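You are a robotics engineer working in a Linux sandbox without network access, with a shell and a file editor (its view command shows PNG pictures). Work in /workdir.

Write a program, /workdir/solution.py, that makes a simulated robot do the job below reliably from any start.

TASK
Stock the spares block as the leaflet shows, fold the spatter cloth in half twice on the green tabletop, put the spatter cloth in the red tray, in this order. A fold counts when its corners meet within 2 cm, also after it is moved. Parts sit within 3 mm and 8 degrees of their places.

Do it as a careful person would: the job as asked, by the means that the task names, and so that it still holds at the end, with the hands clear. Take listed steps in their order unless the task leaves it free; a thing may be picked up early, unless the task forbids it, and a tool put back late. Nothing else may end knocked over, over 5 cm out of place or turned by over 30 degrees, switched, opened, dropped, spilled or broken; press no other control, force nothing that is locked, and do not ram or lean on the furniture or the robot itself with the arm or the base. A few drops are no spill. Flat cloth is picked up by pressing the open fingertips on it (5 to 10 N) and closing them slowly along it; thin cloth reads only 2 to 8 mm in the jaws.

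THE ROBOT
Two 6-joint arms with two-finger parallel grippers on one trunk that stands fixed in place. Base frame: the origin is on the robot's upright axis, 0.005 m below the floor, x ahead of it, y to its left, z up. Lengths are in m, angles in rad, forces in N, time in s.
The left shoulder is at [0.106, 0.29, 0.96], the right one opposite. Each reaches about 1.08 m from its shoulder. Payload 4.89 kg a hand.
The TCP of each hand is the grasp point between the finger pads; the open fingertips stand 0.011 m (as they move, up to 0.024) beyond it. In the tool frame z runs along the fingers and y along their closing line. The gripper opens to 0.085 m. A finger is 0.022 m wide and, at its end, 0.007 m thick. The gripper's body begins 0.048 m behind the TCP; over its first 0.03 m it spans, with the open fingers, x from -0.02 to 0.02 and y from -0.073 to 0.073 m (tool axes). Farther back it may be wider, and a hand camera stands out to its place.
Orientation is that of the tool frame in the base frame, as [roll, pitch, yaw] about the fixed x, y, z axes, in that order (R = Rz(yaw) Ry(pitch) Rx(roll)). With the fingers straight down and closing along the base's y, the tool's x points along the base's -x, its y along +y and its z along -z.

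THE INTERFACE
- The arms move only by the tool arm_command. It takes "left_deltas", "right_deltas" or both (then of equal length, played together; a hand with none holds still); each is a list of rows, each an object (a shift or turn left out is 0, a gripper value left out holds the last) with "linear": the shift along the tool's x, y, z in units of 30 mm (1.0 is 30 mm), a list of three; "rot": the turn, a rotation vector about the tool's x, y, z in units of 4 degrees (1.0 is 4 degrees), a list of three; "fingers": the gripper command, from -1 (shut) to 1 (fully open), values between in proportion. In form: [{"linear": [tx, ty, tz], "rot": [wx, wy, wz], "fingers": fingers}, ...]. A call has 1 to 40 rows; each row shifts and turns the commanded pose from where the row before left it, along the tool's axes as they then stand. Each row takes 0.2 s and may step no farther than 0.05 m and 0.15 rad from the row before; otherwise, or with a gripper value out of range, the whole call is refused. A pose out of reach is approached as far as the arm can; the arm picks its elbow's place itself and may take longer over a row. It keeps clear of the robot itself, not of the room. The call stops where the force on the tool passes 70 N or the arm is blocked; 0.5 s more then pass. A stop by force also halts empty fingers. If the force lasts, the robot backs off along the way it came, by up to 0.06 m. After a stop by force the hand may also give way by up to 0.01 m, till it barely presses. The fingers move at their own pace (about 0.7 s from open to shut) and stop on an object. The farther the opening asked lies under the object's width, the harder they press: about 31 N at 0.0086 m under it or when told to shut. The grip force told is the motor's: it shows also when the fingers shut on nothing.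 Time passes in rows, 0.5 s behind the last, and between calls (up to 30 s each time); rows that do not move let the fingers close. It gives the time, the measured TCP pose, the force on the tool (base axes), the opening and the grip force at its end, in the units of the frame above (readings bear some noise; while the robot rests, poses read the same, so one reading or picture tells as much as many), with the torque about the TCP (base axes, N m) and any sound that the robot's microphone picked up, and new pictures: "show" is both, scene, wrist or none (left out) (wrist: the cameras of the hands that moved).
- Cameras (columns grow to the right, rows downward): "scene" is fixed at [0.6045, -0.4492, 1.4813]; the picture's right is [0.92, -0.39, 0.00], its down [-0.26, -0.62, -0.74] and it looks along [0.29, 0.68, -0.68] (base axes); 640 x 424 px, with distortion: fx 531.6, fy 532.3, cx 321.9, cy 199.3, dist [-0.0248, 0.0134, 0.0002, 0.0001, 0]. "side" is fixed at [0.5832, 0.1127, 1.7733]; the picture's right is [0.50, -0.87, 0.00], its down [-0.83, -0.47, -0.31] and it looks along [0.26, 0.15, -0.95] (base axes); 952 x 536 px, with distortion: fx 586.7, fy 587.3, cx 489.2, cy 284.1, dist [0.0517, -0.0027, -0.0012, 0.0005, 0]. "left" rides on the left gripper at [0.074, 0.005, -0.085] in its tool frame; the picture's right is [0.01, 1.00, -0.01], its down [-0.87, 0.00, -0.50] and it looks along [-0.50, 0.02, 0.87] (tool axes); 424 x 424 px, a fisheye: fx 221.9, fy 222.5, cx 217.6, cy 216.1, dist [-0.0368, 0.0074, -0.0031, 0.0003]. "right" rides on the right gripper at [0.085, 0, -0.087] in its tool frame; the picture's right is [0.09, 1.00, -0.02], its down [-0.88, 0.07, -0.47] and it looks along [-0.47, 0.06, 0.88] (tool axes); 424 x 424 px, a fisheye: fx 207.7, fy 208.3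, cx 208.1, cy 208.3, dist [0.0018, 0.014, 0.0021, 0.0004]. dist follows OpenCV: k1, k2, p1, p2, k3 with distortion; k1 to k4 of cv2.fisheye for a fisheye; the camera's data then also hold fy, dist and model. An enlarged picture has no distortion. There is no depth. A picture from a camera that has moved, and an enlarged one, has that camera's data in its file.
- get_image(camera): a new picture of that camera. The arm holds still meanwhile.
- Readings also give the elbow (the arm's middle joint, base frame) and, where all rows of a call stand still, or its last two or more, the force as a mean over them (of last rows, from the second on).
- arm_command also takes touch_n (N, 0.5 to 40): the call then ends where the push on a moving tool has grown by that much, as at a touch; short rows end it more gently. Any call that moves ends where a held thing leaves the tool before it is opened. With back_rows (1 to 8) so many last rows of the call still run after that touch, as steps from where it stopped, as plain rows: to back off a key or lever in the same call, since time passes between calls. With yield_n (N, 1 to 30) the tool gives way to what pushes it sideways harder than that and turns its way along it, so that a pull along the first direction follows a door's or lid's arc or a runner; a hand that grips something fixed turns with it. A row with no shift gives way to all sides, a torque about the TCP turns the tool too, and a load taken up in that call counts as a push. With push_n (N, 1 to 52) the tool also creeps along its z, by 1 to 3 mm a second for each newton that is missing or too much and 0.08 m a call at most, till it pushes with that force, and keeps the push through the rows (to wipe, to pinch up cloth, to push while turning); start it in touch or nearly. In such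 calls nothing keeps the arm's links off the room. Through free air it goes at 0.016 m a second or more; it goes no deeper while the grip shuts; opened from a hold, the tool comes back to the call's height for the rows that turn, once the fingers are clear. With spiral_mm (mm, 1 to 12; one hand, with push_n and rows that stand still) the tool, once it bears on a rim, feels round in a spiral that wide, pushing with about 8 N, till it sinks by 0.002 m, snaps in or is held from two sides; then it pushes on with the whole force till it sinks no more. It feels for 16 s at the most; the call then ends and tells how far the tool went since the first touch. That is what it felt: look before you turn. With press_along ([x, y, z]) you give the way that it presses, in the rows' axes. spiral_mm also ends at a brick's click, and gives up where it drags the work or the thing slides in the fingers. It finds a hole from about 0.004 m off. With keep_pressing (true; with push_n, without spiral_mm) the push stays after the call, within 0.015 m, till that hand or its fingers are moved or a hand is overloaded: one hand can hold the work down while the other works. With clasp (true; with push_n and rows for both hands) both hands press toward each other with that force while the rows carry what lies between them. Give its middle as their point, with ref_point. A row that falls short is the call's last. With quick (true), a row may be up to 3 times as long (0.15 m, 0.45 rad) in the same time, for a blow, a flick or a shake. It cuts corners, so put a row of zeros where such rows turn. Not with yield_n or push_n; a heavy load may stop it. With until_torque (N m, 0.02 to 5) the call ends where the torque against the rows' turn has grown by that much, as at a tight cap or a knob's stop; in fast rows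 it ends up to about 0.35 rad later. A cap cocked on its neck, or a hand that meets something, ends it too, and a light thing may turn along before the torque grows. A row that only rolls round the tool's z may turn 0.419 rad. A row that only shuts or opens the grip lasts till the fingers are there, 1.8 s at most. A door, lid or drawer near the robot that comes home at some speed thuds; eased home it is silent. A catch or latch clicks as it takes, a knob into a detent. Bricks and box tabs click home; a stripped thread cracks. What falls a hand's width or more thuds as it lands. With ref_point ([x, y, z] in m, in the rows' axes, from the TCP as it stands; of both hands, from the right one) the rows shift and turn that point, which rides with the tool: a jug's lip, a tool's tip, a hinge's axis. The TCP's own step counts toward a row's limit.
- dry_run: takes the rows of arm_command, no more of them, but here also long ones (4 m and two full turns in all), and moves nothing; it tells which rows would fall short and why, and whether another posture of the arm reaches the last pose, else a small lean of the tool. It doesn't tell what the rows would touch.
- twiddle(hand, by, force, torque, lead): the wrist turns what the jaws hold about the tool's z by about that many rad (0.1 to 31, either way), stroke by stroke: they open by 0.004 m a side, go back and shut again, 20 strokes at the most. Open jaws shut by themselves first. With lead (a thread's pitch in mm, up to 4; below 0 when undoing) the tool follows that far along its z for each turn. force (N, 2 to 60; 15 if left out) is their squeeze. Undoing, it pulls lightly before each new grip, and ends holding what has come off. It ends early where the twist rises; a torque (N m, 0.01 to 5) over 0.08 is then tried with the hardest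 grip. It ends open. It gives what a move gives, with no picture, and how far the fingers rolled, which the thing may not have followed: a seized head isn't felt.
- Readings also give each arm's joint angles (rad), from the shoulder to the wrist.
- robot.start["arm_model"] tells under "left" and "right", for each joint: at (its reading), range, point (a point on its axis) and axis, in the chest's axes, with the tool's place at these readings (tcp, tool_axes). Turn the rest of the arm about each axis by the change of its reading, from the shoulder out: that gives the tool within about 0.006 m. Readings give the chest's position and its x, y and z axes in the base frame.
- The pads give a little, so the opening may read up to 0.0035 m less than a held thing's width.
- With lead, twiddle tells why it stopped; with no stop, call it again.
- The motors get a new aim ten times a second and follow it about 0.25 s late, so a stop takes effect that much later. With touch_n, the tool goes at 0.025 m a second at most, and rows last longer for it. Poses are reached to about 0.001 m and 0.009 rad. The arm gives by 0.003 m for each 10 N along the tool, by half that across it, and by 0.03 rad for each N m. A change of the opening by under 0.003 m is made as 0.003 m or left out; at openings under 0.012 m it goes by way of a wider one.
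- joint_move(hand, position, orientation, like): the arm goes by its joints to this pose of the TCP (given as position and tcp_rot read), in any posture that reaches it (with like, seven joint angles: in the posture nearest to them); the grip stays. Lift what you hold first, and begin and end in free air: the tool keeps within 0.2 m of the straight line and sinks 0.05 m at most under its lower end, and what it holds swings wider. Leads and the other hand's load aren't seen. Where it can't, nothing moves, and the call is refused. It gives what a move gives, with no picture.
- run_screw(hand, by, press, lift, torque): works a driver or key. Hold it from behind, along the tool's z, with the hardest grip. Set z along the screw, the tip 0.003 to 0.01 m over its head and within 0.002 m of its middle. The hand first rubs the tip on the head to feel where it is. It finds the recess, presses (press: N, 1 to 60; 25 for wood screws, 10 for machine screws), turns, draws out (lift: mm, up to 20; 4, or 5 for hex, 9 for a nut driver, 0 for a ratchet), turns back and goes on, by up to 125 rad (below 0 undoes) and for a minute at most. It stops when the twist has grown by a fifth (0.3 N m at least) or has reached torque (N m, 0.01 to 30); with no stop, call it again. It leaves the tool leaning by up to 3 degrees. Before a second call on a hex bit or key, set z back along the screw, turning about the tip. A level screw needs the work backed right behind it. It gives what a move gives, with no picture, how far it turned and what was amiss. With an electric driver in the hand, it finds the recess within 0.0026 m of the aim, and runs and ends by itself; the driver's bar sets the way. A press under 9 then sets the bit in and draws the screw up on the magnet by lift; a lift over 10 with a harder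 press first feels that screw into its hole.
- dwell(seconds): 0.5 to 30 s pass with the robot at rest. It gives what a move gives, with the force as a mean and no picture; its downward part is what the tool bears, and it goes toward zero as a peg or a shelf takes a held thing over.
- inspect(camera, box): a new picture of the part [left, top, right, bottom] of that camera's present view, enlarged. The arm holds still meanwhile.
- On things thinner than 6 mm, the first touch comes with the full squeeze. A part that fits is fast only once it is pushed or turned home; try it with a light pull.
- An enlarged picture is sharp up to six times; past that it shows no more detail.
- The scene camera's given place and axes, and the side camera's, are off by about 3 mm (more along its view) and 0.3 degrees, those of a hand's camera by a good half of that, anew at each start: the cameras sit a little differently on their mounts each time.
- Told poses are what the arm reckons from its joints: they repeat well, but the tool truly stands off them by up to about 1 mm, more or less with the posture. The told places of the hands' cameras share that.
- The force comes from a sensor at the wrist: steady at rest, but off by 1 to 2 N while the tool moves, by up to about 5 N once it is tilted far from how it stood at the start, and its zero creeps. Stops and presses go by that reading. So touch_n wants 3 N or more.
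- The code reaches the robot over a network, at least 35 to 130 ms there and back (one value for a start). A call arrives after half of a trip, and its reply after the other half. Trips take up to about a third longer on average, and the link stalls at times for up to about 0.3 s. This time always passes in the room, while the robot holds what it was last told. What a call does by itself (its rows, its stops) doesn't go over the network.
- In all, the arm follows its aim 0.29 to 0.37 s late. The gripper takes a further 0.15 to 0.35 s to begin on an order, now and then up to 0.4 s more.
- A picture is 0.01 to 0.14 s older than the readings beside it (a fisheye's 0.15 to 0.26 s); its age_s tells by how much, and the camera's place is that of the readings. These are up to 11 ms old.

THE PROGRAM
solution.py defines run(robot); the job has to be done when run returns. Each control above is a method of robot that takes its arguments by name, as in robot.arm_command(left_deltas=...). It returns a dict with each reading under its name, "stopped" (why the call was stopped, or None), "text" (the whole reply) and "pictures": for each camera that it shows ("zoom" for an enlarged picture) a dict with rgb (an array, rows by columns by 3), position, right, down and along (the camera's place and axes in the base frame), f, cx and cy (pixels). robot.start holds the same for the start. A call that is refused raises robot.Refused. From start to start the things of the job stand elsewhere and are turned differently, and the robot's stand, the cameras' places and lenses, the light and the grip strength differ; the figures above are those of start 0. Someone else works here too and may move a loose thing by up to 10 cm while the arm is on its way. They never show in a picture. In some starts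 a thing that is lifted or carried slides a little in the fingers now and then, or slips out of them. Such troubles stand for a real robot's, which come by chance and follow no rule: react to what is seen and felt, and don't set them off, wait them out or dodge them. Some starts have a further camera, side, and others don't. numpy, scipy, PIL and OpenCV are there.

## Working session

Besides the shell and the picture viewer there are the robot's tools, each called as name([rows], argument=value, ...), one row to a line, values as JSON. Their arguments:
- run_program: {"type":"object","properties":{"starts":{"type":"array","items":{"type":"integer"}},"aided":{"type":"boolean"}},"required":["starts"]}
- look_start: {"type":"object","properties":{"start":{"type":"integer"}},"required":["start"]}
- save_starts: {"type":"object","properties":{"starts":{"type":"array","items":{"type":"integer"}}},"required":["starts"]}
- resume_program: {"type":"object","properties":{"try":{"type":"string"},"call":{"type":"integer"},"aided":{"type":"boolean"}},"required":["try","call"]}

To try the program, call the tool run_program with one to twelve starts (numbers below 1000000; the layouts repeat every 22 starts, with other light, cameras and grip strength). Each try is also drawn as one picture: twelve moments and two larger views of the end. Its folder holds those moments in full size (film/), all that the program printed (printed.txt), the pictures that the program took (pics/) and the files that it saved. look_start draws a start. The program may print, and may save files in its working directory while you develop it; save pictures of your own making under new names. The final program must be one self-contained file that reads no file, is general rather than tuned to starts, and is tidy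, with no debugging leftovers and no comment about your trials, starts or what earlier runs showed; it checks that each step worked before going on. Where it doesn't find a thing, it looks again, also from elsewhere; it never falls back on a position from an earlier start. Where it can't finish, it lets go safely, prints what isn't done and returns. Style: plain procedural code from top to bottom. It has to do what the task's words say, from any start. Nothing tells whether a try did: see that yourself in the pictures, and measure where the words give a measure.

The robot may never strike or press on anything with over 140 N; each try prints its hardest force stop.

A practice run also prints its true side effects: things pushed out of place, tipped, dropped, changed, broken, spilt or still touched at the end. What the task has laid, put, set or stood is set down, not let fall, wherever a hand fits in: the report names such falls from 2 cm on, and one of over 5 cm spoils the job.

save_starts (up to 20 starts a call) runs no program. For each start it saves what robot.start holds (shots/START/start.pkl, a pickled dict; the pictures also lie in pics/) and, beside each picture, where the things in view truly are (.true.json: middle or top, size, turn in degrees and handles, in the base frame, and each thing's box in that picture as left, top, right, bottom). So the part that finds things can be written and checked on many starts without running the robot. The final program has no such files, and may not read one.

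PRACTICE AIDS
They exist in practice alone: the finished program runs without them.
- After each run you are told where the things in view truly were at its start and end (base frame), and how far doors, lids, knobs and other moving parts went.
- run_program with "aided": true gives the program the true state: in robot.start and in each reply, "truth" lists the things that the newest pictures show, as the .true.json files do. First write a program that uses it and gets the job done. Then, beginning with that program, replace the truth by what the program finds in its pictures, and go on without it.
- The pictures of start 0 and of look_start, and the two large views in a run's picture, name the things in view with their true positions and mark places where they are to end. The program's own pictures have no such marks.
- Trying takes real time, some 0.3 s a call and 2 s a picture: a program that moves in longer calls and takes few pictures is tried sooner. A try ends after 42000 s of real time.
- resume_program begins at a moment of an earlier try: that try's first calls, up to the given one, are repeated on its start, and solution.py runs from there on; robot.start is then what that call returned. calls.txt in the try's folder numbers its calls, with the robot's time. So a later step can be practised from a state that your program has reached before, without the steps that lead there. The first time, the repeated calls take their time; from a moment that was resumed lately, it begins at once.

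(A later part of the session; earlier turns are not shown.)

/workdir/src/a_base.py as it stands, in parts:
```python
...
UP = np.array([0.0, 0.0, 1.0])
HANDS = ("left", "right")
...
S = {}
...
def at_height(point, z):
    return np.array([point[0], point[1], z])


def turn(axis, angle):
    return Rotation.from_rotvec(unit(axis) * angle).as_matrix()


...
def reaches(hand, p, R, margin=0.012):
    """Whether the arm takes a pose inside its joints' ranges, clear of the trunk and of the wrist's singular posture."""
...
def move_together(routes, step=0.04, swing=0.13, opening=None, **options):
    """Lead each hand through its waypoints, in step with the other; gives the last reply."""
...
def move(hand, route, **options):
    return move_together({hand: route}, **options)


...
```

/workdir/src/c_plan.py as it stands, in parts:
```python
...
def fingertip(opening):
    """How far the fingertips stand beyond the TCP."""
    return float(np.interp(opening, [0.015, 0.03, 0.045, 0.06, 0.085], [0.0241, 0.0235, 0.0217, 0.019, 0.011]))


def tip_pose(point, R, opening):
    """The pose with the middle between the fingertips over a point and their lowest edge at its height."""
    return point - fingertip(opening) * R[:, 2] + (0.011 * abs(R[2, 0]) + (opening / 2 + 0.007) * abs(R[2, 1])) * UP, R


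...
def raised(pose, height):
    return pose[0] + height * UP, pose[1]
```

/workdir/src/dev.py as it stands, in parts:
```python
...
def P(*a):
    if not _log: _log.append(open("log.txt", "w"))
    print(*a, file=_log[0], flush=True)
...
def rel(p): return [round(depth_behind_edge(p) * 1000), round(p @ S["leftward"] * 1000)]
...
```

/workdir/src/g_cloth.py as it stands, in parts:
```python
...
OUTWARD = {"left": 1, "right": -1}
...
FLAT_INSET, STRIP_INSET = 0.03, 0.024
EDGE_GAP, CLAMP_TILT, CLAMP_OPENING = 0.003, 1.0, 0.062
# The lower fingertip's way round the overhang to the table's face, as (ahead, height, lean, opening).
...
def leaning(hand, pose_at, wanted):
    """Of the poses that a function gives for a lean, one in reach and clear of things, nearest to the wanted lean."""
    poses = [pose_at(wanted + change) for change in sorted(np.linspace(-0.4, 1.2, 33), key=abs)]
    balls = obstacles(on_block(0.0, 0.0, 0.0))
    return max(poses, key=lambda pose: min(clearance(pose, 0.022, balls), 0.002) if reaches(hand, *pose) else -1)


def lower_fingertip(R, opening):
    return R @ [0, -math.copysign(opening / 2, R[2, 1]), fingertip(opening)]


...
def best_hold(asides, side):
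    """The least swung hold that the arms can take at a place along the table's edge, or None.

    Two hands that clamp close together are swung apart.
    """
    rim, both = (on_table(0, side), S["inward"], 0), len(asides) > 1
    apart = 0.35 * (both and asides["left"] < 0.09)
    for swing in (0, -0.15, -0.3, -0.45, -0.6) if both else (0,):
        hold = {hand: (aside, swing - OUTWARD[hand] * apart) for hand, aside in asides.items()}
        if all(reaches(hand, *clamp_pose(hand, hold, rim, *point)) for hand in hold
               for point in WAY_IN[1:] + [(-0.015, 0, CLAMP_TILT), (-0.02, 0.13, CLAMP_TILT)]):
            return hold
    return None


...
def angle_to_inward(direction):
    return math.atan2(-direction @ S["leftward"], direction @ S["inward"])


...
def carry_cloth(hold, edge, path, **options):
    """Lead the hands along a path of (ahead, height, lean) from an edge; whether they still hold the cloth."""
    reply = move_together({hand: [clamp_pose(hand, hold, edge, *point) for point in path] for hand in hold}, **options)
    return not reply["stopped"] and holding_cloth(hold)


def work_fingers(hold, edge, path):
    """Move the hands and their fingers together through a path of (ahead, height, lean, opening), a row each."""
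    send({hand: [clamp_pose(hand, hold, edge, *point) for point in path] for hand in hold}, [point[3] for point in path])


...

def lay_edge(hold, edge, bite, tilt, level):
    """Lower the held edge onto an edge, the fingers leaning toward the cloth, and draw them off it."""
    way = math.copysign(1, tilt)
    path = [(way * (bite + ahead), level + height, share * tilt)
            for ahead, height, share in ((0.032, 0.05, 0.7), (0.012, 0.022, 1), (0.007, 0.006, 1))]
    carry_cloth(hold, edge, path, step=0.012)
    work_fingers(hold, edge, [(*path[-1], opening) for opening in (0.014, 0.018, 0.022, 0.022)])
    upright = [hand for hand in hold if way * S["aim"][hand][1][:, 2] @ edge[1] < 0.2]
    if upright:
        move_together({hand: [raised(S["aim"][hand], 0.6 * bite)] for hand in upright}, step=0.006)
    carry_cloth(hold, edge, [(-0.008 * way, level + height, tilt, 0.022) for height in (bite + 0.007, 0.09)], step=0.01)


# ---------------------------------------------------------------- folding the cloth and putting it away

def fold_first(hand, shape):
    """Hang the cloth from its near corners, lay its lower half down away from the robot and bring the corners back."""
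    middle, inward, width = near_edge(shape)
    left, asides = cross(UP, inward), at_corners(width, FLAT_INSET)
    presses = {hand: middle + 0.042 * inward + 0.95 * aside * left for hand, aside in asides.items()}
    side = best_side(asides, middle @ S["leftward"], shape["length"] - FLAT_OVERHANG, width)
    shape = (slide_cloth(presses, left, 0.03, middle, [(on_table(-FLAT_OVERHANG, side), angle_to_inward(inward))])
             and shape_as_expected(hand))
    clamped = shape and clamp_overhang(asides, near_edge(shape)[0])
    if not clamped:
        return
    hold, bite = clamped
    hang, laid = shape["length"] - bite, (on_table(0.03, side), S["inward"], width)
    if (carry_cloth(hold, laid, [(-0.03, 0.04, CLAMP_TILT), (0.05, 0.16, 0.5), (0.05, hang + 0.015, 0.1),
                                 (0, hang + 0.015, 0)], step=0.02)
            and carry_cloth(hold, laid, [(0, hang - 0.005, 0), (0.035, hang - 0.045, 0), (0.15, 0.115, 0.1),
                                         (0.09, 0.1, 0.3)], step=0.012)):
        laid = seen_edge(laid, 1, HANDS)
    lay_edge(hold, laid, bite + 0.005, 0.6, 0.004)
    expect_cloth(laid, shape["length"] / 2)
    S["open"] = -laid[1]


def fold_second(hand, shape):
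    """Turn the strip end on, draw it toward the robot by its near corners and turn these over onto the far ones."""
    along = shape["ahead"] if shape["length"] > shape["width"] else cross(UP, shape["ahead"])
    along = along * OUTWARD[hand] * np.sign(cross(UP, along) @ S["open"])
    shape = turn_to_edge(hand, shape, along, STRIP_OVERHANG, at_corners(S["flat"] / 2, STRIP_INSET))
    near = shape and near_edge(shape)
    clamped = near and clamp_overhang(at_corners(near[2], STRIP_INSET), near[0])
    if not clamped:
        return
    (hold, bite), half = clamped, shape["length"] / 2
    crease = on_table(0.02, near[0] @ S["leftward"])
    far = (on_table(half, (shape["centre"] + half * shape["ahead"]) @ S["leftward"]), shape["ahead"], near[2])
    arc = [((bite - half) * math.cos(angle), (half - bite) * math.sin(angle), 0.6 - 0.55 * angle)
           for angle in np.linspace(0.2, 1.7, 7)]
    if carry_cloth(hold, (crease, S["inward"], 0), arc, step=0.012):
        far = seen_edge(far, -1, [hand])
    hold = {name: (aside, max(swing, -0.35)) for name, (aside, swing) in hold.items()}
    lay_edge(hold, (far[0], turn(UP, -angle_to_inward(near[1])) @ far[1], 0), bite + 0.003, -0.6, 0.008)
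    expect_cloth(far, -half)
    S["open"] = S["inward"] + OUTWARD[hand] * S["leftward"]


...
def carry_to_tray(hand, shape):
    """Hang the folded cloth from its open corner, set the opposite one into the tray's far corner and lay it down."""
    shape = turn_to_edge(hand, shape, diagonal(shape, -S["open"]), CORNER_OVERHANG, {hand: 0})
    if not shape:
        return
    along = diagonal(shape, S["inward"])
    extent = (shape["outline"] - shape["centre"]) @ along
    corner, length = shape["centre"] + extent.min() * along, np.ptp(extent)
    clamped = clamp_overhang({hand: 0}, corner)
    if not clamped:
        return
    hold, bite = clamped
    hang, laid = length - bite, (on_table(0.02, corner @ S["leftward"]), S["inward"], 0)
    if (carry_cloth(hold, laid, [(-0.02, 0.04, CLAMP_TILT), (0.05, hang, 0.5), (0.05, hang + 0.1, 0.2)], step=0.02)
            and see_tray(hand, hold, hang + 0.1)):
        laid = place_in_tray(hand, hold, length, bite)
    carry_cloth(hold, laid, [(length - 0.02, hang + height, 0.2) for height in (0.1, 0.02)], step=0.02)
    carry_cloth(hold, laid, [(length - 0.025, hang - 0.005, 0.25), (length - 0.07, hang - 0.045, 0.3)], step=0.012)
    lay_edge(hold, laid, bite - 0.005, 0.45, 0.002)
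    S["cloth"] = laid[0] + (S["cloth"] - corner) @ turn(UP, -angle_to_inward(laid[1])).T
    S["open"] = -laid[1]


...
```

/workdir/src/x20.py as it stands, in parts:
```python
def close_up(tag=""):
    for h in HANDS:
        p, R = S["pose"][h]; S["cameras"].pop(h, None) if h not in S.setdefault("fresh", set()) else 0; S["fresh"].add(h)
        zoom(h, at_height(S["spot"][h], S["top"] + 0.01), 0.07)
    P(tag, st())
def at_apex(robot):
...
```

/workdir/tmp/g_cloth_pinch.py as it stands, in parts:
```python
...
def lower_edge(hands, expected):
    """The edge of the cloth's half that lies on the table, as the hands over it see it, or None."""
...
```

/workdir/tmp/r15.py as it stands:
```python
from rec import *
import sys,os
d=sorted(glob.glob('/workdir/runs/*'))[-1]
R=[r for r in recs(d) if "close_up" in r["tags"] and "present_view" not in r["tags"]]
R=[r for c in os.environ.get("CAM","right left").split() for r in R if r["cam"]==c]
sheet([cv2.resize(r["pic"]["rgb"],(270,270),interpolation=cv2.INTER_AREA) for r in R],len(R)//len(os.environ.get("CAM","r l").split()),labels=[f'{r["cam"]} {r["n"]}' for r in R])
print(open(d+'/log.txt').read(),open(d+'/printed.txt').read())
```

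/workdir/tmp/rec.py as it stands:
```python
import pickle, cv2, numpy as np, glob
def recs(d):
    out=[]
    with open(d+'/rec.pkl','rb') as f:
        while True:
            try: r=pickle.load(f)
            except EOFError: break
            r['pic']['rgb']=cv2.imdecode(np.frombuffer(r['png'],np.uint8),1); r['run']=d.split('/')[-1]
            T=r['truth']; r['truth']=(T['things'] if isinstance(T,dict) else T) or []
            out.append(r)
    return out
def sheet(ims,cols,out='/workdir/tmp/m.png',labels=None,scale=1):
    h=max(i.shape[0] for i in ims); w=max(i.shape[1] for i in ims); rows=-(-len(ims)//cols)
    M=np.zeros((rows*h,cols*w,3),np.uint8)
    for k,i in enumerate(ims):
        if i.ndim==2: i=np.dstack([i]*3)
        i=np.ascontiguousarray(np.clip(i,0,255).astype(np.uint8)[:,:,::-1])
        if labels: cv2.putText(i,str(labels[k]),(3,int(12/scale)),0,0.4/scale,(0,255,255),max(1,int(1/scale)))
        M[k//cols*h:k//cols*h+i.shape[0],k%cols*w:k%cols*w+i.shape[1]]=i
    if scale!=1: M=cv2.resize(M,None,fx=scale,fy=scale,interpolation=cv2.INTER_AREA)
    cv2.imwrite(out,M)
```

View /workdir/tmp/m.png

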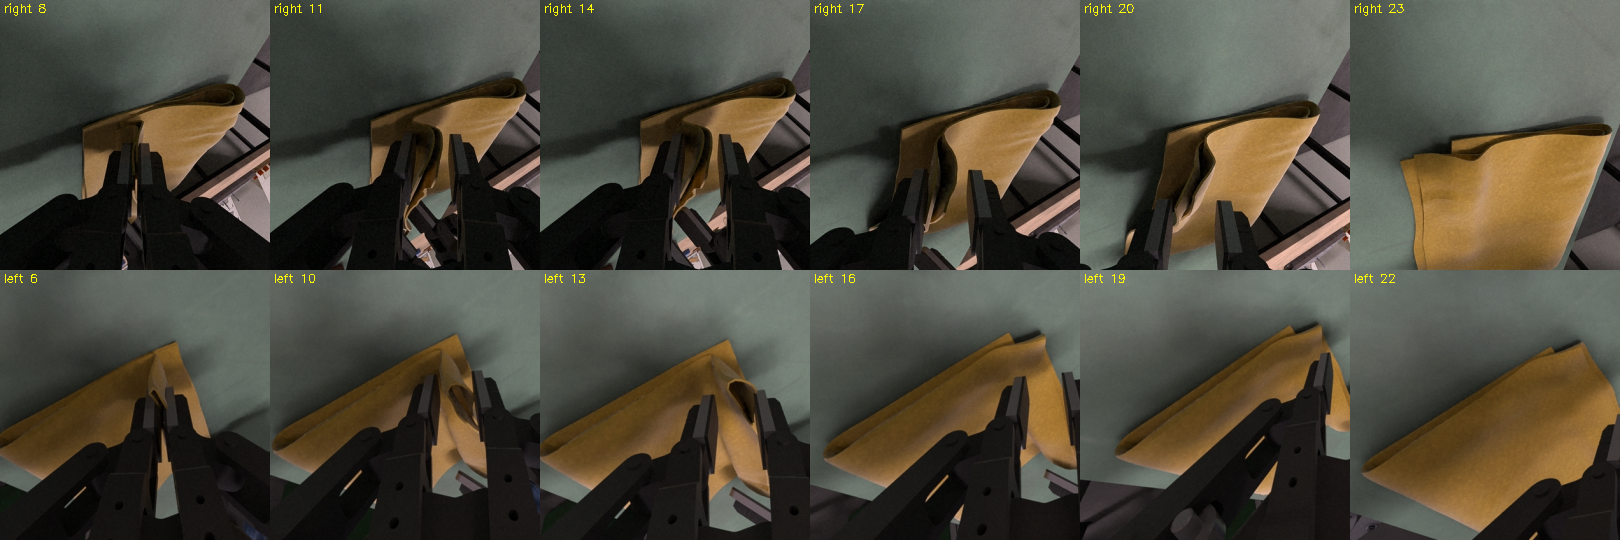

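```bash
cd /workdir; python - <<'E'
def sub(f,a,b):
    t=open(f).read(); assert t.count(a)==1,(f,a,t.count(a)); open(f,'w').write(t.replace(a,b))
g='src/g_cloth.py'
t=open(g).read()
a=t.index('def lay_edge'); b=t.index('# ---------------------------------------------------------------- folding the cloth')
t=t[:a]+'''def lower_edge(hold, edge, flap, tilt, level):
    """Lower the held edge, the fingers leaning toward the cloth, so that a flap of this length will fall on an edge."""
    way = math.copysign(1, tilt)
    carry_cloth(hold, edge, [(way * (flap + ahead), level + height, share * tilt)
                             for ahead, height, share in ((0.025, 0.044, 0.7), (0.004, 0.016, 1), (0, 0, 1))], step=0.012)


def release_edge(hands, outward):
    """Open the fingers, the outer ones moving off level so that the flap falls behind them, and lift the hands."""
    paths, openings = {}, np.linspace(0.014, 0.054, 9)
    for hand in hands:
        p, R = S["aim"][hand]
        way = at_height(R[:, 1] * np.sign(R[:, 1] @ outward), abs(R[2, 1]))
        paths[hand] = [(p + way * (opening - 0.008) / 2, R) for opening in openings]
    send({hand: path[:1] * 4 for hand, path in paths.items()}, openings[:1])
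    send({hand: path[1:] + path[-1:] * 3 for hand, path in paths.items()}, openings[1:])
    move_together({hand: [raised(path[-1], 0.08)] for hand, path in paths.items()}, step=0.012, opening=openings[-1])


'''+t[b:]
open(g,'w').write(t)
sub(g,'if reaches(hand, *pose) else -1)','if reaches(hand, *pose, 0.03) else -1)')
sub(g,'''    lay_edge(hold, laid, bite + 0.005, 0.6, 0.004)
''','''    lower_edge(hold, laid, bite + 0.01, 0.6, 0.012)
    release_edge(hold, -laid[1])
''')
sub(g,'''    lay_edge(hold, (far[0], turn(UP, -angle_to_inward(near[1])) @ far[1], 0), bite + 0.003, -0.6, 0.008)
''','''    lower_edge(hold, (far[0], turn(UP, -angle_to_inward(near[1])) @ far[1], 0), bite + 0.012, -0.6, 0.018)
    release_edge(hold, far[1])
''')
sub(g,'''    lay_edge(hold, laid, bite - 0.005, 0.45, 0.002)
''','''    lower_edge(hold, laid, bite + 0.002, 0.45, 0.008)
    work_fingers(hold, laid, [(bite + 0.002, 0.008, 0.45, opening) for opening in (0.014, 0.018, 0.022, 0.022)])
    carry_cloth(hold, laid, [(-0.008, height, 0.45, 0.022) for height in (bite + 0.004, 0.09)], step=0.01)
''')
E
cat > src/x21.py <<'E'

_send = send
def send(paths, openings=(), **k):
    r = _send(paths, openings, **k)
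    if len(openings): close_up()
    return r
def run(robot):
    hand, hold, edge, bite = at_apex(robot)
    lower_edge(hold, edge, bite + 0.009, -0.6, 0.018); close_up("landed"); P([(rel(S["pose"][h][0] + lower_fingertip(S["pose"][h][1], 0)), S["pose"][h][1][:, 2] @ S["inward"]) for h in HANDS])
    release_edge(hold, edge[1])
E
./mk dev2 x20 x21
```

```text
(no output)
```

resume_program(try="048_start108", call=222, aided=true)

```text
start 108: the program ran to its end; ended at 467 s after 17 calls; force stops 0; side effects: none; picture: runs/050_start108/film.png
truly, at the start (base frame, m): spares block middle [0.898, -0.146, 0.767], turned -116.0 degrees; gas nozzle middle [0.838, -0.044, 0.769], turned -120.0 degrees; contact tip middle [0.76, -0.191, 0.75], turned 43.0 degrees; gas nozzle middle [0.816, -0.138, 0.769], turned -116.0 degrees; contact tip middle [0.744, -0.296, 0.75], turned 49.0 degrees; gas nozzle middle [0.736, -0.144, 0.769], turned 33.0 degrees; contact tip middle [0.82, -0.242, 0.75], turned 49.0 degrees; gas nozzle middle [0.999, -0.095, 0.769], turned 75.0 degrees; contact tip middle [0.743, -0.239, 0.75], turned 36.0 degrees; spatter cloth middle [0.676, -0.446, 0.746], its own corners [[0.66, -0.245, 0.746], [0.473, -0.451, 0.747], [0.701, -0.636, 0.746], [0.863, -0.451, 0.746]], 96% lying open; green tabletop top [0.538, -0.833, 0.745], turned -132.0 degrees; red tray top [1.004, -0.313, 0.749], turned -156.0 degrees; blue work t-shirt middle [0.382, -0.733, 0.767], its own corners (two of the hem, then the upper outer ends) [[0.57, -0.636, 0.746], [0.419, -0.688, 0.746], [0.445, -0.835, 0.757], [0.523, -0.69, 0.761]], the middle of its top edge [0.284, -0.862, 0.786], 23% lying open; round frame foot middle [0.791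, 0.504, 0.764], turned -42.0 degrees
truly, at the end (base frame, m): spares block middle [0.893, -0.147, 0.767], turned -118.0 degrees; gas nozzle middle [0.902, -0.173, 0.791], turned -77.0 degrees; contact tip middle [0.886, -0.121, 0.777], turned 60.0 degrees; gas nozzle middle [0.92, -0.139, 0.791], turned -55.0 degrees; contact tip middle [0.849, -0.189, 0.777], turned 134.0 degrees; gas nozzle middle [0.883, -0.207, 0.791], turned 82.0 degrees; contact tip middle [0.904, -0.087, 0.777], turned 30.0 degrees; gas nozzle middle [0.938, -0.105, 0.791], turned 96.0 degrees; contact tip middle [0.867, -0.155, 0.777], turned 91.0 degrees; spatter cloth middle [0.645, -0.341, 0.75], its own corners [[0.657, -0.441, 0.746], [0.629, -0.426, 0.749], [0.631, -0.421, 0.747], [0.651, -0.437, 0.748]], 27% lying open; green tabletop top [0.538, -0.833, 0.745], turned -132.0 degrees; red tray top [1.004, -0.313, 0.749], turned -156.0 degrees; red tray middle [1.004, -0.313, 0.763], turned -156.0 degrees; blue work t-shirt middle [0.382, -0.733, 0.767], its own corners (two of the hem, then the upper outer ends) [[0.57, -0.636, 0.746], [0.419, -0.688, 0.746], [0.445, -0.835, 0.757], [0.523, -0.69, 0.761]], the middle of its top edge [0.284, -0.862, 0.786], 23% lying open
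```

```bash
cd /workdir/tmp; python r15.py
```

```text
  seen_edge [140, 177] [152, 176] -2.1 0.1410 TRUE [[51,113,144],[142,104,5],[141,109,3],[48,112,137]] top 144 open 0.26
landed TRUE [[133,115,37],[144,104,4],[143,109,1],[128,113,31]] top 39 open 0.22 GAP 8 6 max 38 w 2.9 2.9 g 22 25
[([126, 225], np.float64(0.32818677345846975)), ([118, 132], np.float64(-0.5372817886155942))]
 TRUE [[145,115,43],[145,104,4],[144,110,1],[142,116,46]] top 49 open 0.23 GAP 4 7 max 45 w 13.7 13.7 g 0 0
 TRUE [[171,116,30],[145,104,5],[144,110,3],[166,115,30]] top 32 open 0.26 GAP 5 6 max 39 w 54.4 54.4 g 0 0
 TRUE [[176,112,1],[145,104,4],[143,109,2],[169,111,3]] top 21 open 0.27 GAP 7 6 max 33 w 54.4 54.4 g 0 0
 
```

View /workdir/tmp/m.png

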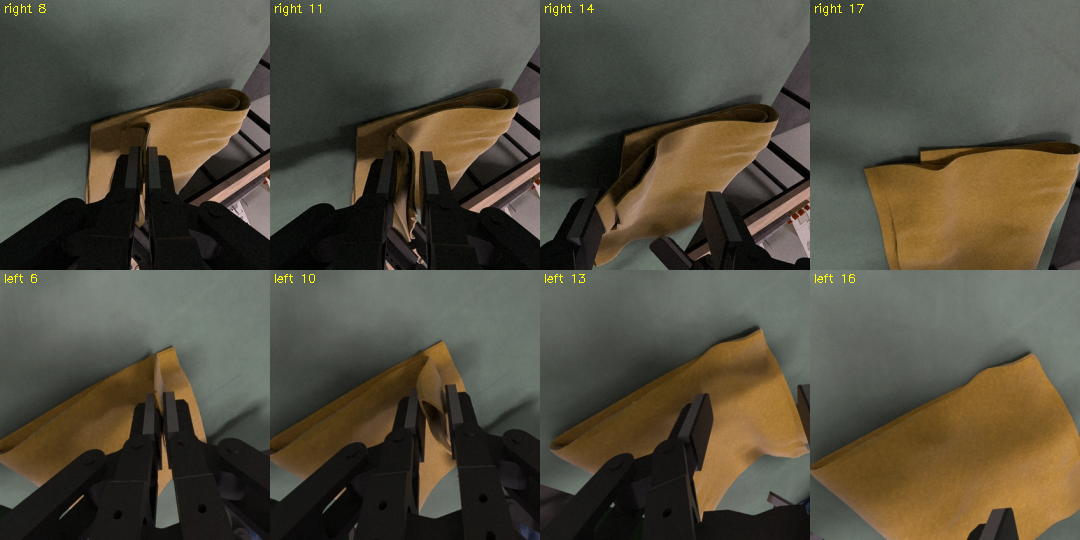

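```bash
cd /workdir; python - <<'E'
def sub(f,a,b):
    t=open(f).read(); assert t.count(a)==1,(f,a,t.count(a)); open(f,'w').write(t.replace(a,b))
g='src/g_cloth.py'
t=open(g).read()
a=t.index('def lower_edge'); b=t.index('# ---------------------------------------------------------------- folding the cloth')
t=t[:a]+'''def lay_edge(hold, edge, bite, tilt, level):
    """Lower the held edge onto an edge, the fingers leaning toward the cloth, and draw them off it."""
    path = [(bite + ahead, level + height, share * tilt)
            for ahead, height, share in ((0.032, 0.05, 0.7), (0.012, 0.022, 1), (0.007, 0.006, 1))]
    carry_cloth(hold, edge, path, step=0.012)
    work_fingers(hold, edge, [(*path[-1], opening) for opening in (0.014, 0.018, 0.022, 0.022)])
    carry_cloth(hold, edge, [(-0.008, level + height, tilt, 0.022) for height in (bite + 0.005, 0.09)], step=0.01)


def pin_edge(hold, edge, flap):
    """Pin the held flap's root down with the inner fingers, and open the outer ones so that it falls on an edge."""
    carry_cloth(hold, edge, [(-flap - 0.025, 0.06, -0.1), (-flap, 0.022, 0.15)], step=0.012)
    paths, openings = {}, np.linspace(0.012, 0.06, 17)
    for hand in hold:
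        p, R = S["aim"][hand]
        move(hand, [tip_pose(at_height(p + fingertip(0) * R[:, 2], S["top"] + 0.004), R, 0)], step=0.0015, touch_n=3)
        p, outward = S["aim"][hand][0], R[:, 1] * np.sign(R[:, 1] @ edge[1])
        paths[hand] = [(p + outward * opening / 2 + (fingertip(0) - fingertip(opening)) * R[:, 2], R)
                       for opening in [0, *openings]]
    send(paths, openings)
    move_together({hand: [raised(path[-1], 0.08)] for hand, path in paths.items()}, step=0.012, opening=openings[-1])


'''+t[b:]
open(g,'w').write(t)
sub(g,'''    lower_edge(hold, laid, bite + 0.01, 0.6, 0.012)
    release_edge(hold, -laid[1])
''','''    lay_edge(hold, laid, bite + 0.008, 0.6, 0.004)
''')
sub(g,'''    hold = {name: (aside, max(swing, -0.35)) for name, (aside, swing) in hold.items()}
    lower_edge(hold, (far[0], turn(UP, -angle_to_inward(near[1])) @ far[1], 0), bite + 0.012, -0.6, 0.018)
    release_edge(hold, far[1])
''','''    hold = {name: (aside, -OUTWARD[name] * SWUNG_APART) for name, (aside, _) in hold.items()}
    pin_edge(hold, (far[0], turn(UP, -angle_to_inward(near[1])) @ far[1], 0), bite + 0.008)
''')
sub(g,'apart = 0.35 *','apart = SWUNG_APART *')
sub(g,'EDGE_GAP, CLAMP_TILT, CLAMP_OPENING = 0.003, 1.0, 0.062','EDGE_GAP, CLAMP_TILT, CLAMP_OPENING, SWUNG_APART = 0.003, 1.0, 0.062, 0.35')
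sub(g,'''    lower_edge(hold, laid, bite + 0.002, 0.45, 0.008)
    work_fingers(hold, laid, [(bite + 0.002, 0.008, 0.45, opening) for opening in (0.014, 0.018, 0.022, 0.022)])
    carry_cloth(hold, laid, [(-0.008, height, 0.45, 0.022) for height in (bite + 0.004, 0.09)], step=0.01)
''','''    lay_edge(hold, laid, bite - 0.005, 0.45, 0.002)
''')
E
cat > src/x21.py <<'E'

_send = send
def send(paths, openings=(), **k):
    r = _send(paths, openings, **k)
    if len(openings) or ("touch_n" in k and "right" in paths): close_up()
    P("   ", [(rel(S["pose"][h][0] + lower_fingertip(S["pose"][h][1], S["width"][h])), round(r[h + "_ft_force"][2])) for h in HANDS])
    return r
def run(robot):
    hand, hold, edge, bite = at_apex(robot)
    pin_edge({name: (aside, -OUTWARD[name] * SWUNG_APART) for name, (aside, _) in hold.items()}, edge, bite + 0.005)
E
./mk dev2 x20 x21
```

```text
(no output)
```

resume_program(try="048_start108", call=222, aided=true)

```text
start 108: the program ran to its end; ended at 472 s after 16 calls; force stops 0; side effects: none; picture: runs/051_start108/film.png
truly, at the start (base frame, m): spares block middle [0.898, -0.146, 0.767], turned -116.0 degrees; gas nozzle middle [0.838, -0.044, 0.769], turned -120.0 degrees; contact tip middle [0.76, -0.191, 0.75], turned 43.0 degrees; gas nozzle middle [0.816, -0.138, 0.769], turned -116.0 degrees; contact tip middle [0.744, -0.296, 0.75], turned 49.0 degrees; gas nozzle middle [0.736, -0.144, 0.769], turned 33.0 degrees; contact tip middle [0.82, -0.242, 0.75], turned 49.0 degrees; gas nozzle middle [0.999, -0.095, 0.769], turned 75.0 degrees; contact tip middle [0.743, -0.239, 0.75], turned 36.0 degrees; spatter cloth middle [0.676, -0.446, 0.746], its own corners [[0.66, -0.245, 0.746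], [0.473, -0.451, 0.747], [0.701, -0.636, 0.746], [0.863, -0.451, 0.746]], 96% lying open; green tabletop top [0.538, -0.833, 0.745], turned -132.0 degrees; red tray top [1.004, -0.313, 0.749], turned -156.0 degrees; blue work t-shirt middle [0.382, -0.733, 0.767], its own corners (two of the hem, then the upper outer ends) [[0.57, -0.636, 0.746], [0.419, -0.688, 0.746], [0.445, -0.835, 0.757], [0.523, -0.69, 0.761]], the middle of its top edge [0.284, -0.862, 0.786], 23% lying open; round frame foot middle [0.791, 0.504, 0.764], turned -42.0 degrees
truly, at the end (base frame, m): spares block middle [0.893, -0.147, 0.767], turned -118.0 degrees; gas nozzle middle [0.902, -0.173, 0.791], turned -77.0 degrees; contact tip middle [0.886, -0.121, 0.777], turned 60.0 degrees; gas nozzle middle [0.92, -0.139, 0.791], turned -55.0 degrees; contact tip middle [0.849, -0.189, 0.777], turned 134.0 degrees; gas nozzle middle [0.883, -0.207, 0.791], turned 82.0 degrees; contact tip middle [0.904, -0.087, 0.777], turned 30.0 degrees; gas nozzle middle [0.938, -0.105, 0.791], turned 96.0 degrees; contact tip middle [0.867, -0.155, 0.777], turned 91.0 degrees; spatter cloth middle [0.646, -0.345, 0.75], its own corners [[0.666, -0.445, 0.746], [0.632, -0.429, 0.748], [0.635, -0.424, 0.746], [0.658, -0.44, 0.748]], 27% lying open; green tabletop top [0.538, -0.833, 0.745], turned -132.0 degrees; red tray top [1.004, -0.313, 0.749], turned -156.0 degrees; red tray middle [1.004, -0.313, 0.763], turned -156.0 degrees; blue work t-shirt middle [0.382, -0.733, 0.767], its own corners (two of the hem, then the upper outer ends) [[0.57, -0.636, 0.746], [0.419, -0.688, 0.746], [0.445, -0.835, 0.757], [0.523, -0.69, 0.761]], the middle of its top edge [0.284, -0.862, 0.786], 23% lying open
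```

```bash
cd /workdir/tmp; python r15.py
```

```text
  seen_edge [140, 177] [152, 176] -2.1 0.1410 TRUE [[51,113,144],[142,104,5],[141,109,3],[48,112,137]] top 144 open 0.26
    [([129, 225], 3), ([120, 131], 1)]
    [([129, 223], 3), ([120, 132], 0)]
 TRUE [[120,115,44],[152,108,3],[150,113,1],[120,113,36]] top 44 open 0.21 GAP 8 6 max 53 w 2.9 2.9 g 21 24
    [([129, 223], 2), ([121, 132], 3)]
 TRUE [[185,115,1],[150,104,3],[148,110,1],[176,113,3]] top 22 open 0.27 GAP 10 6 max 38 w 60.0 60.0 g 0 0
    [([129, 223], 0), ([122, 131], 0)]
 TRUE [[185,115,1],[150,104,3],[148,110,1],[176,113,3]] top 22 open 0.27 GAP 10 6 max 38 w 60.0 60.0 g 0 0
    [([129, 223], -1), ([122, 131], 0)]
 
```

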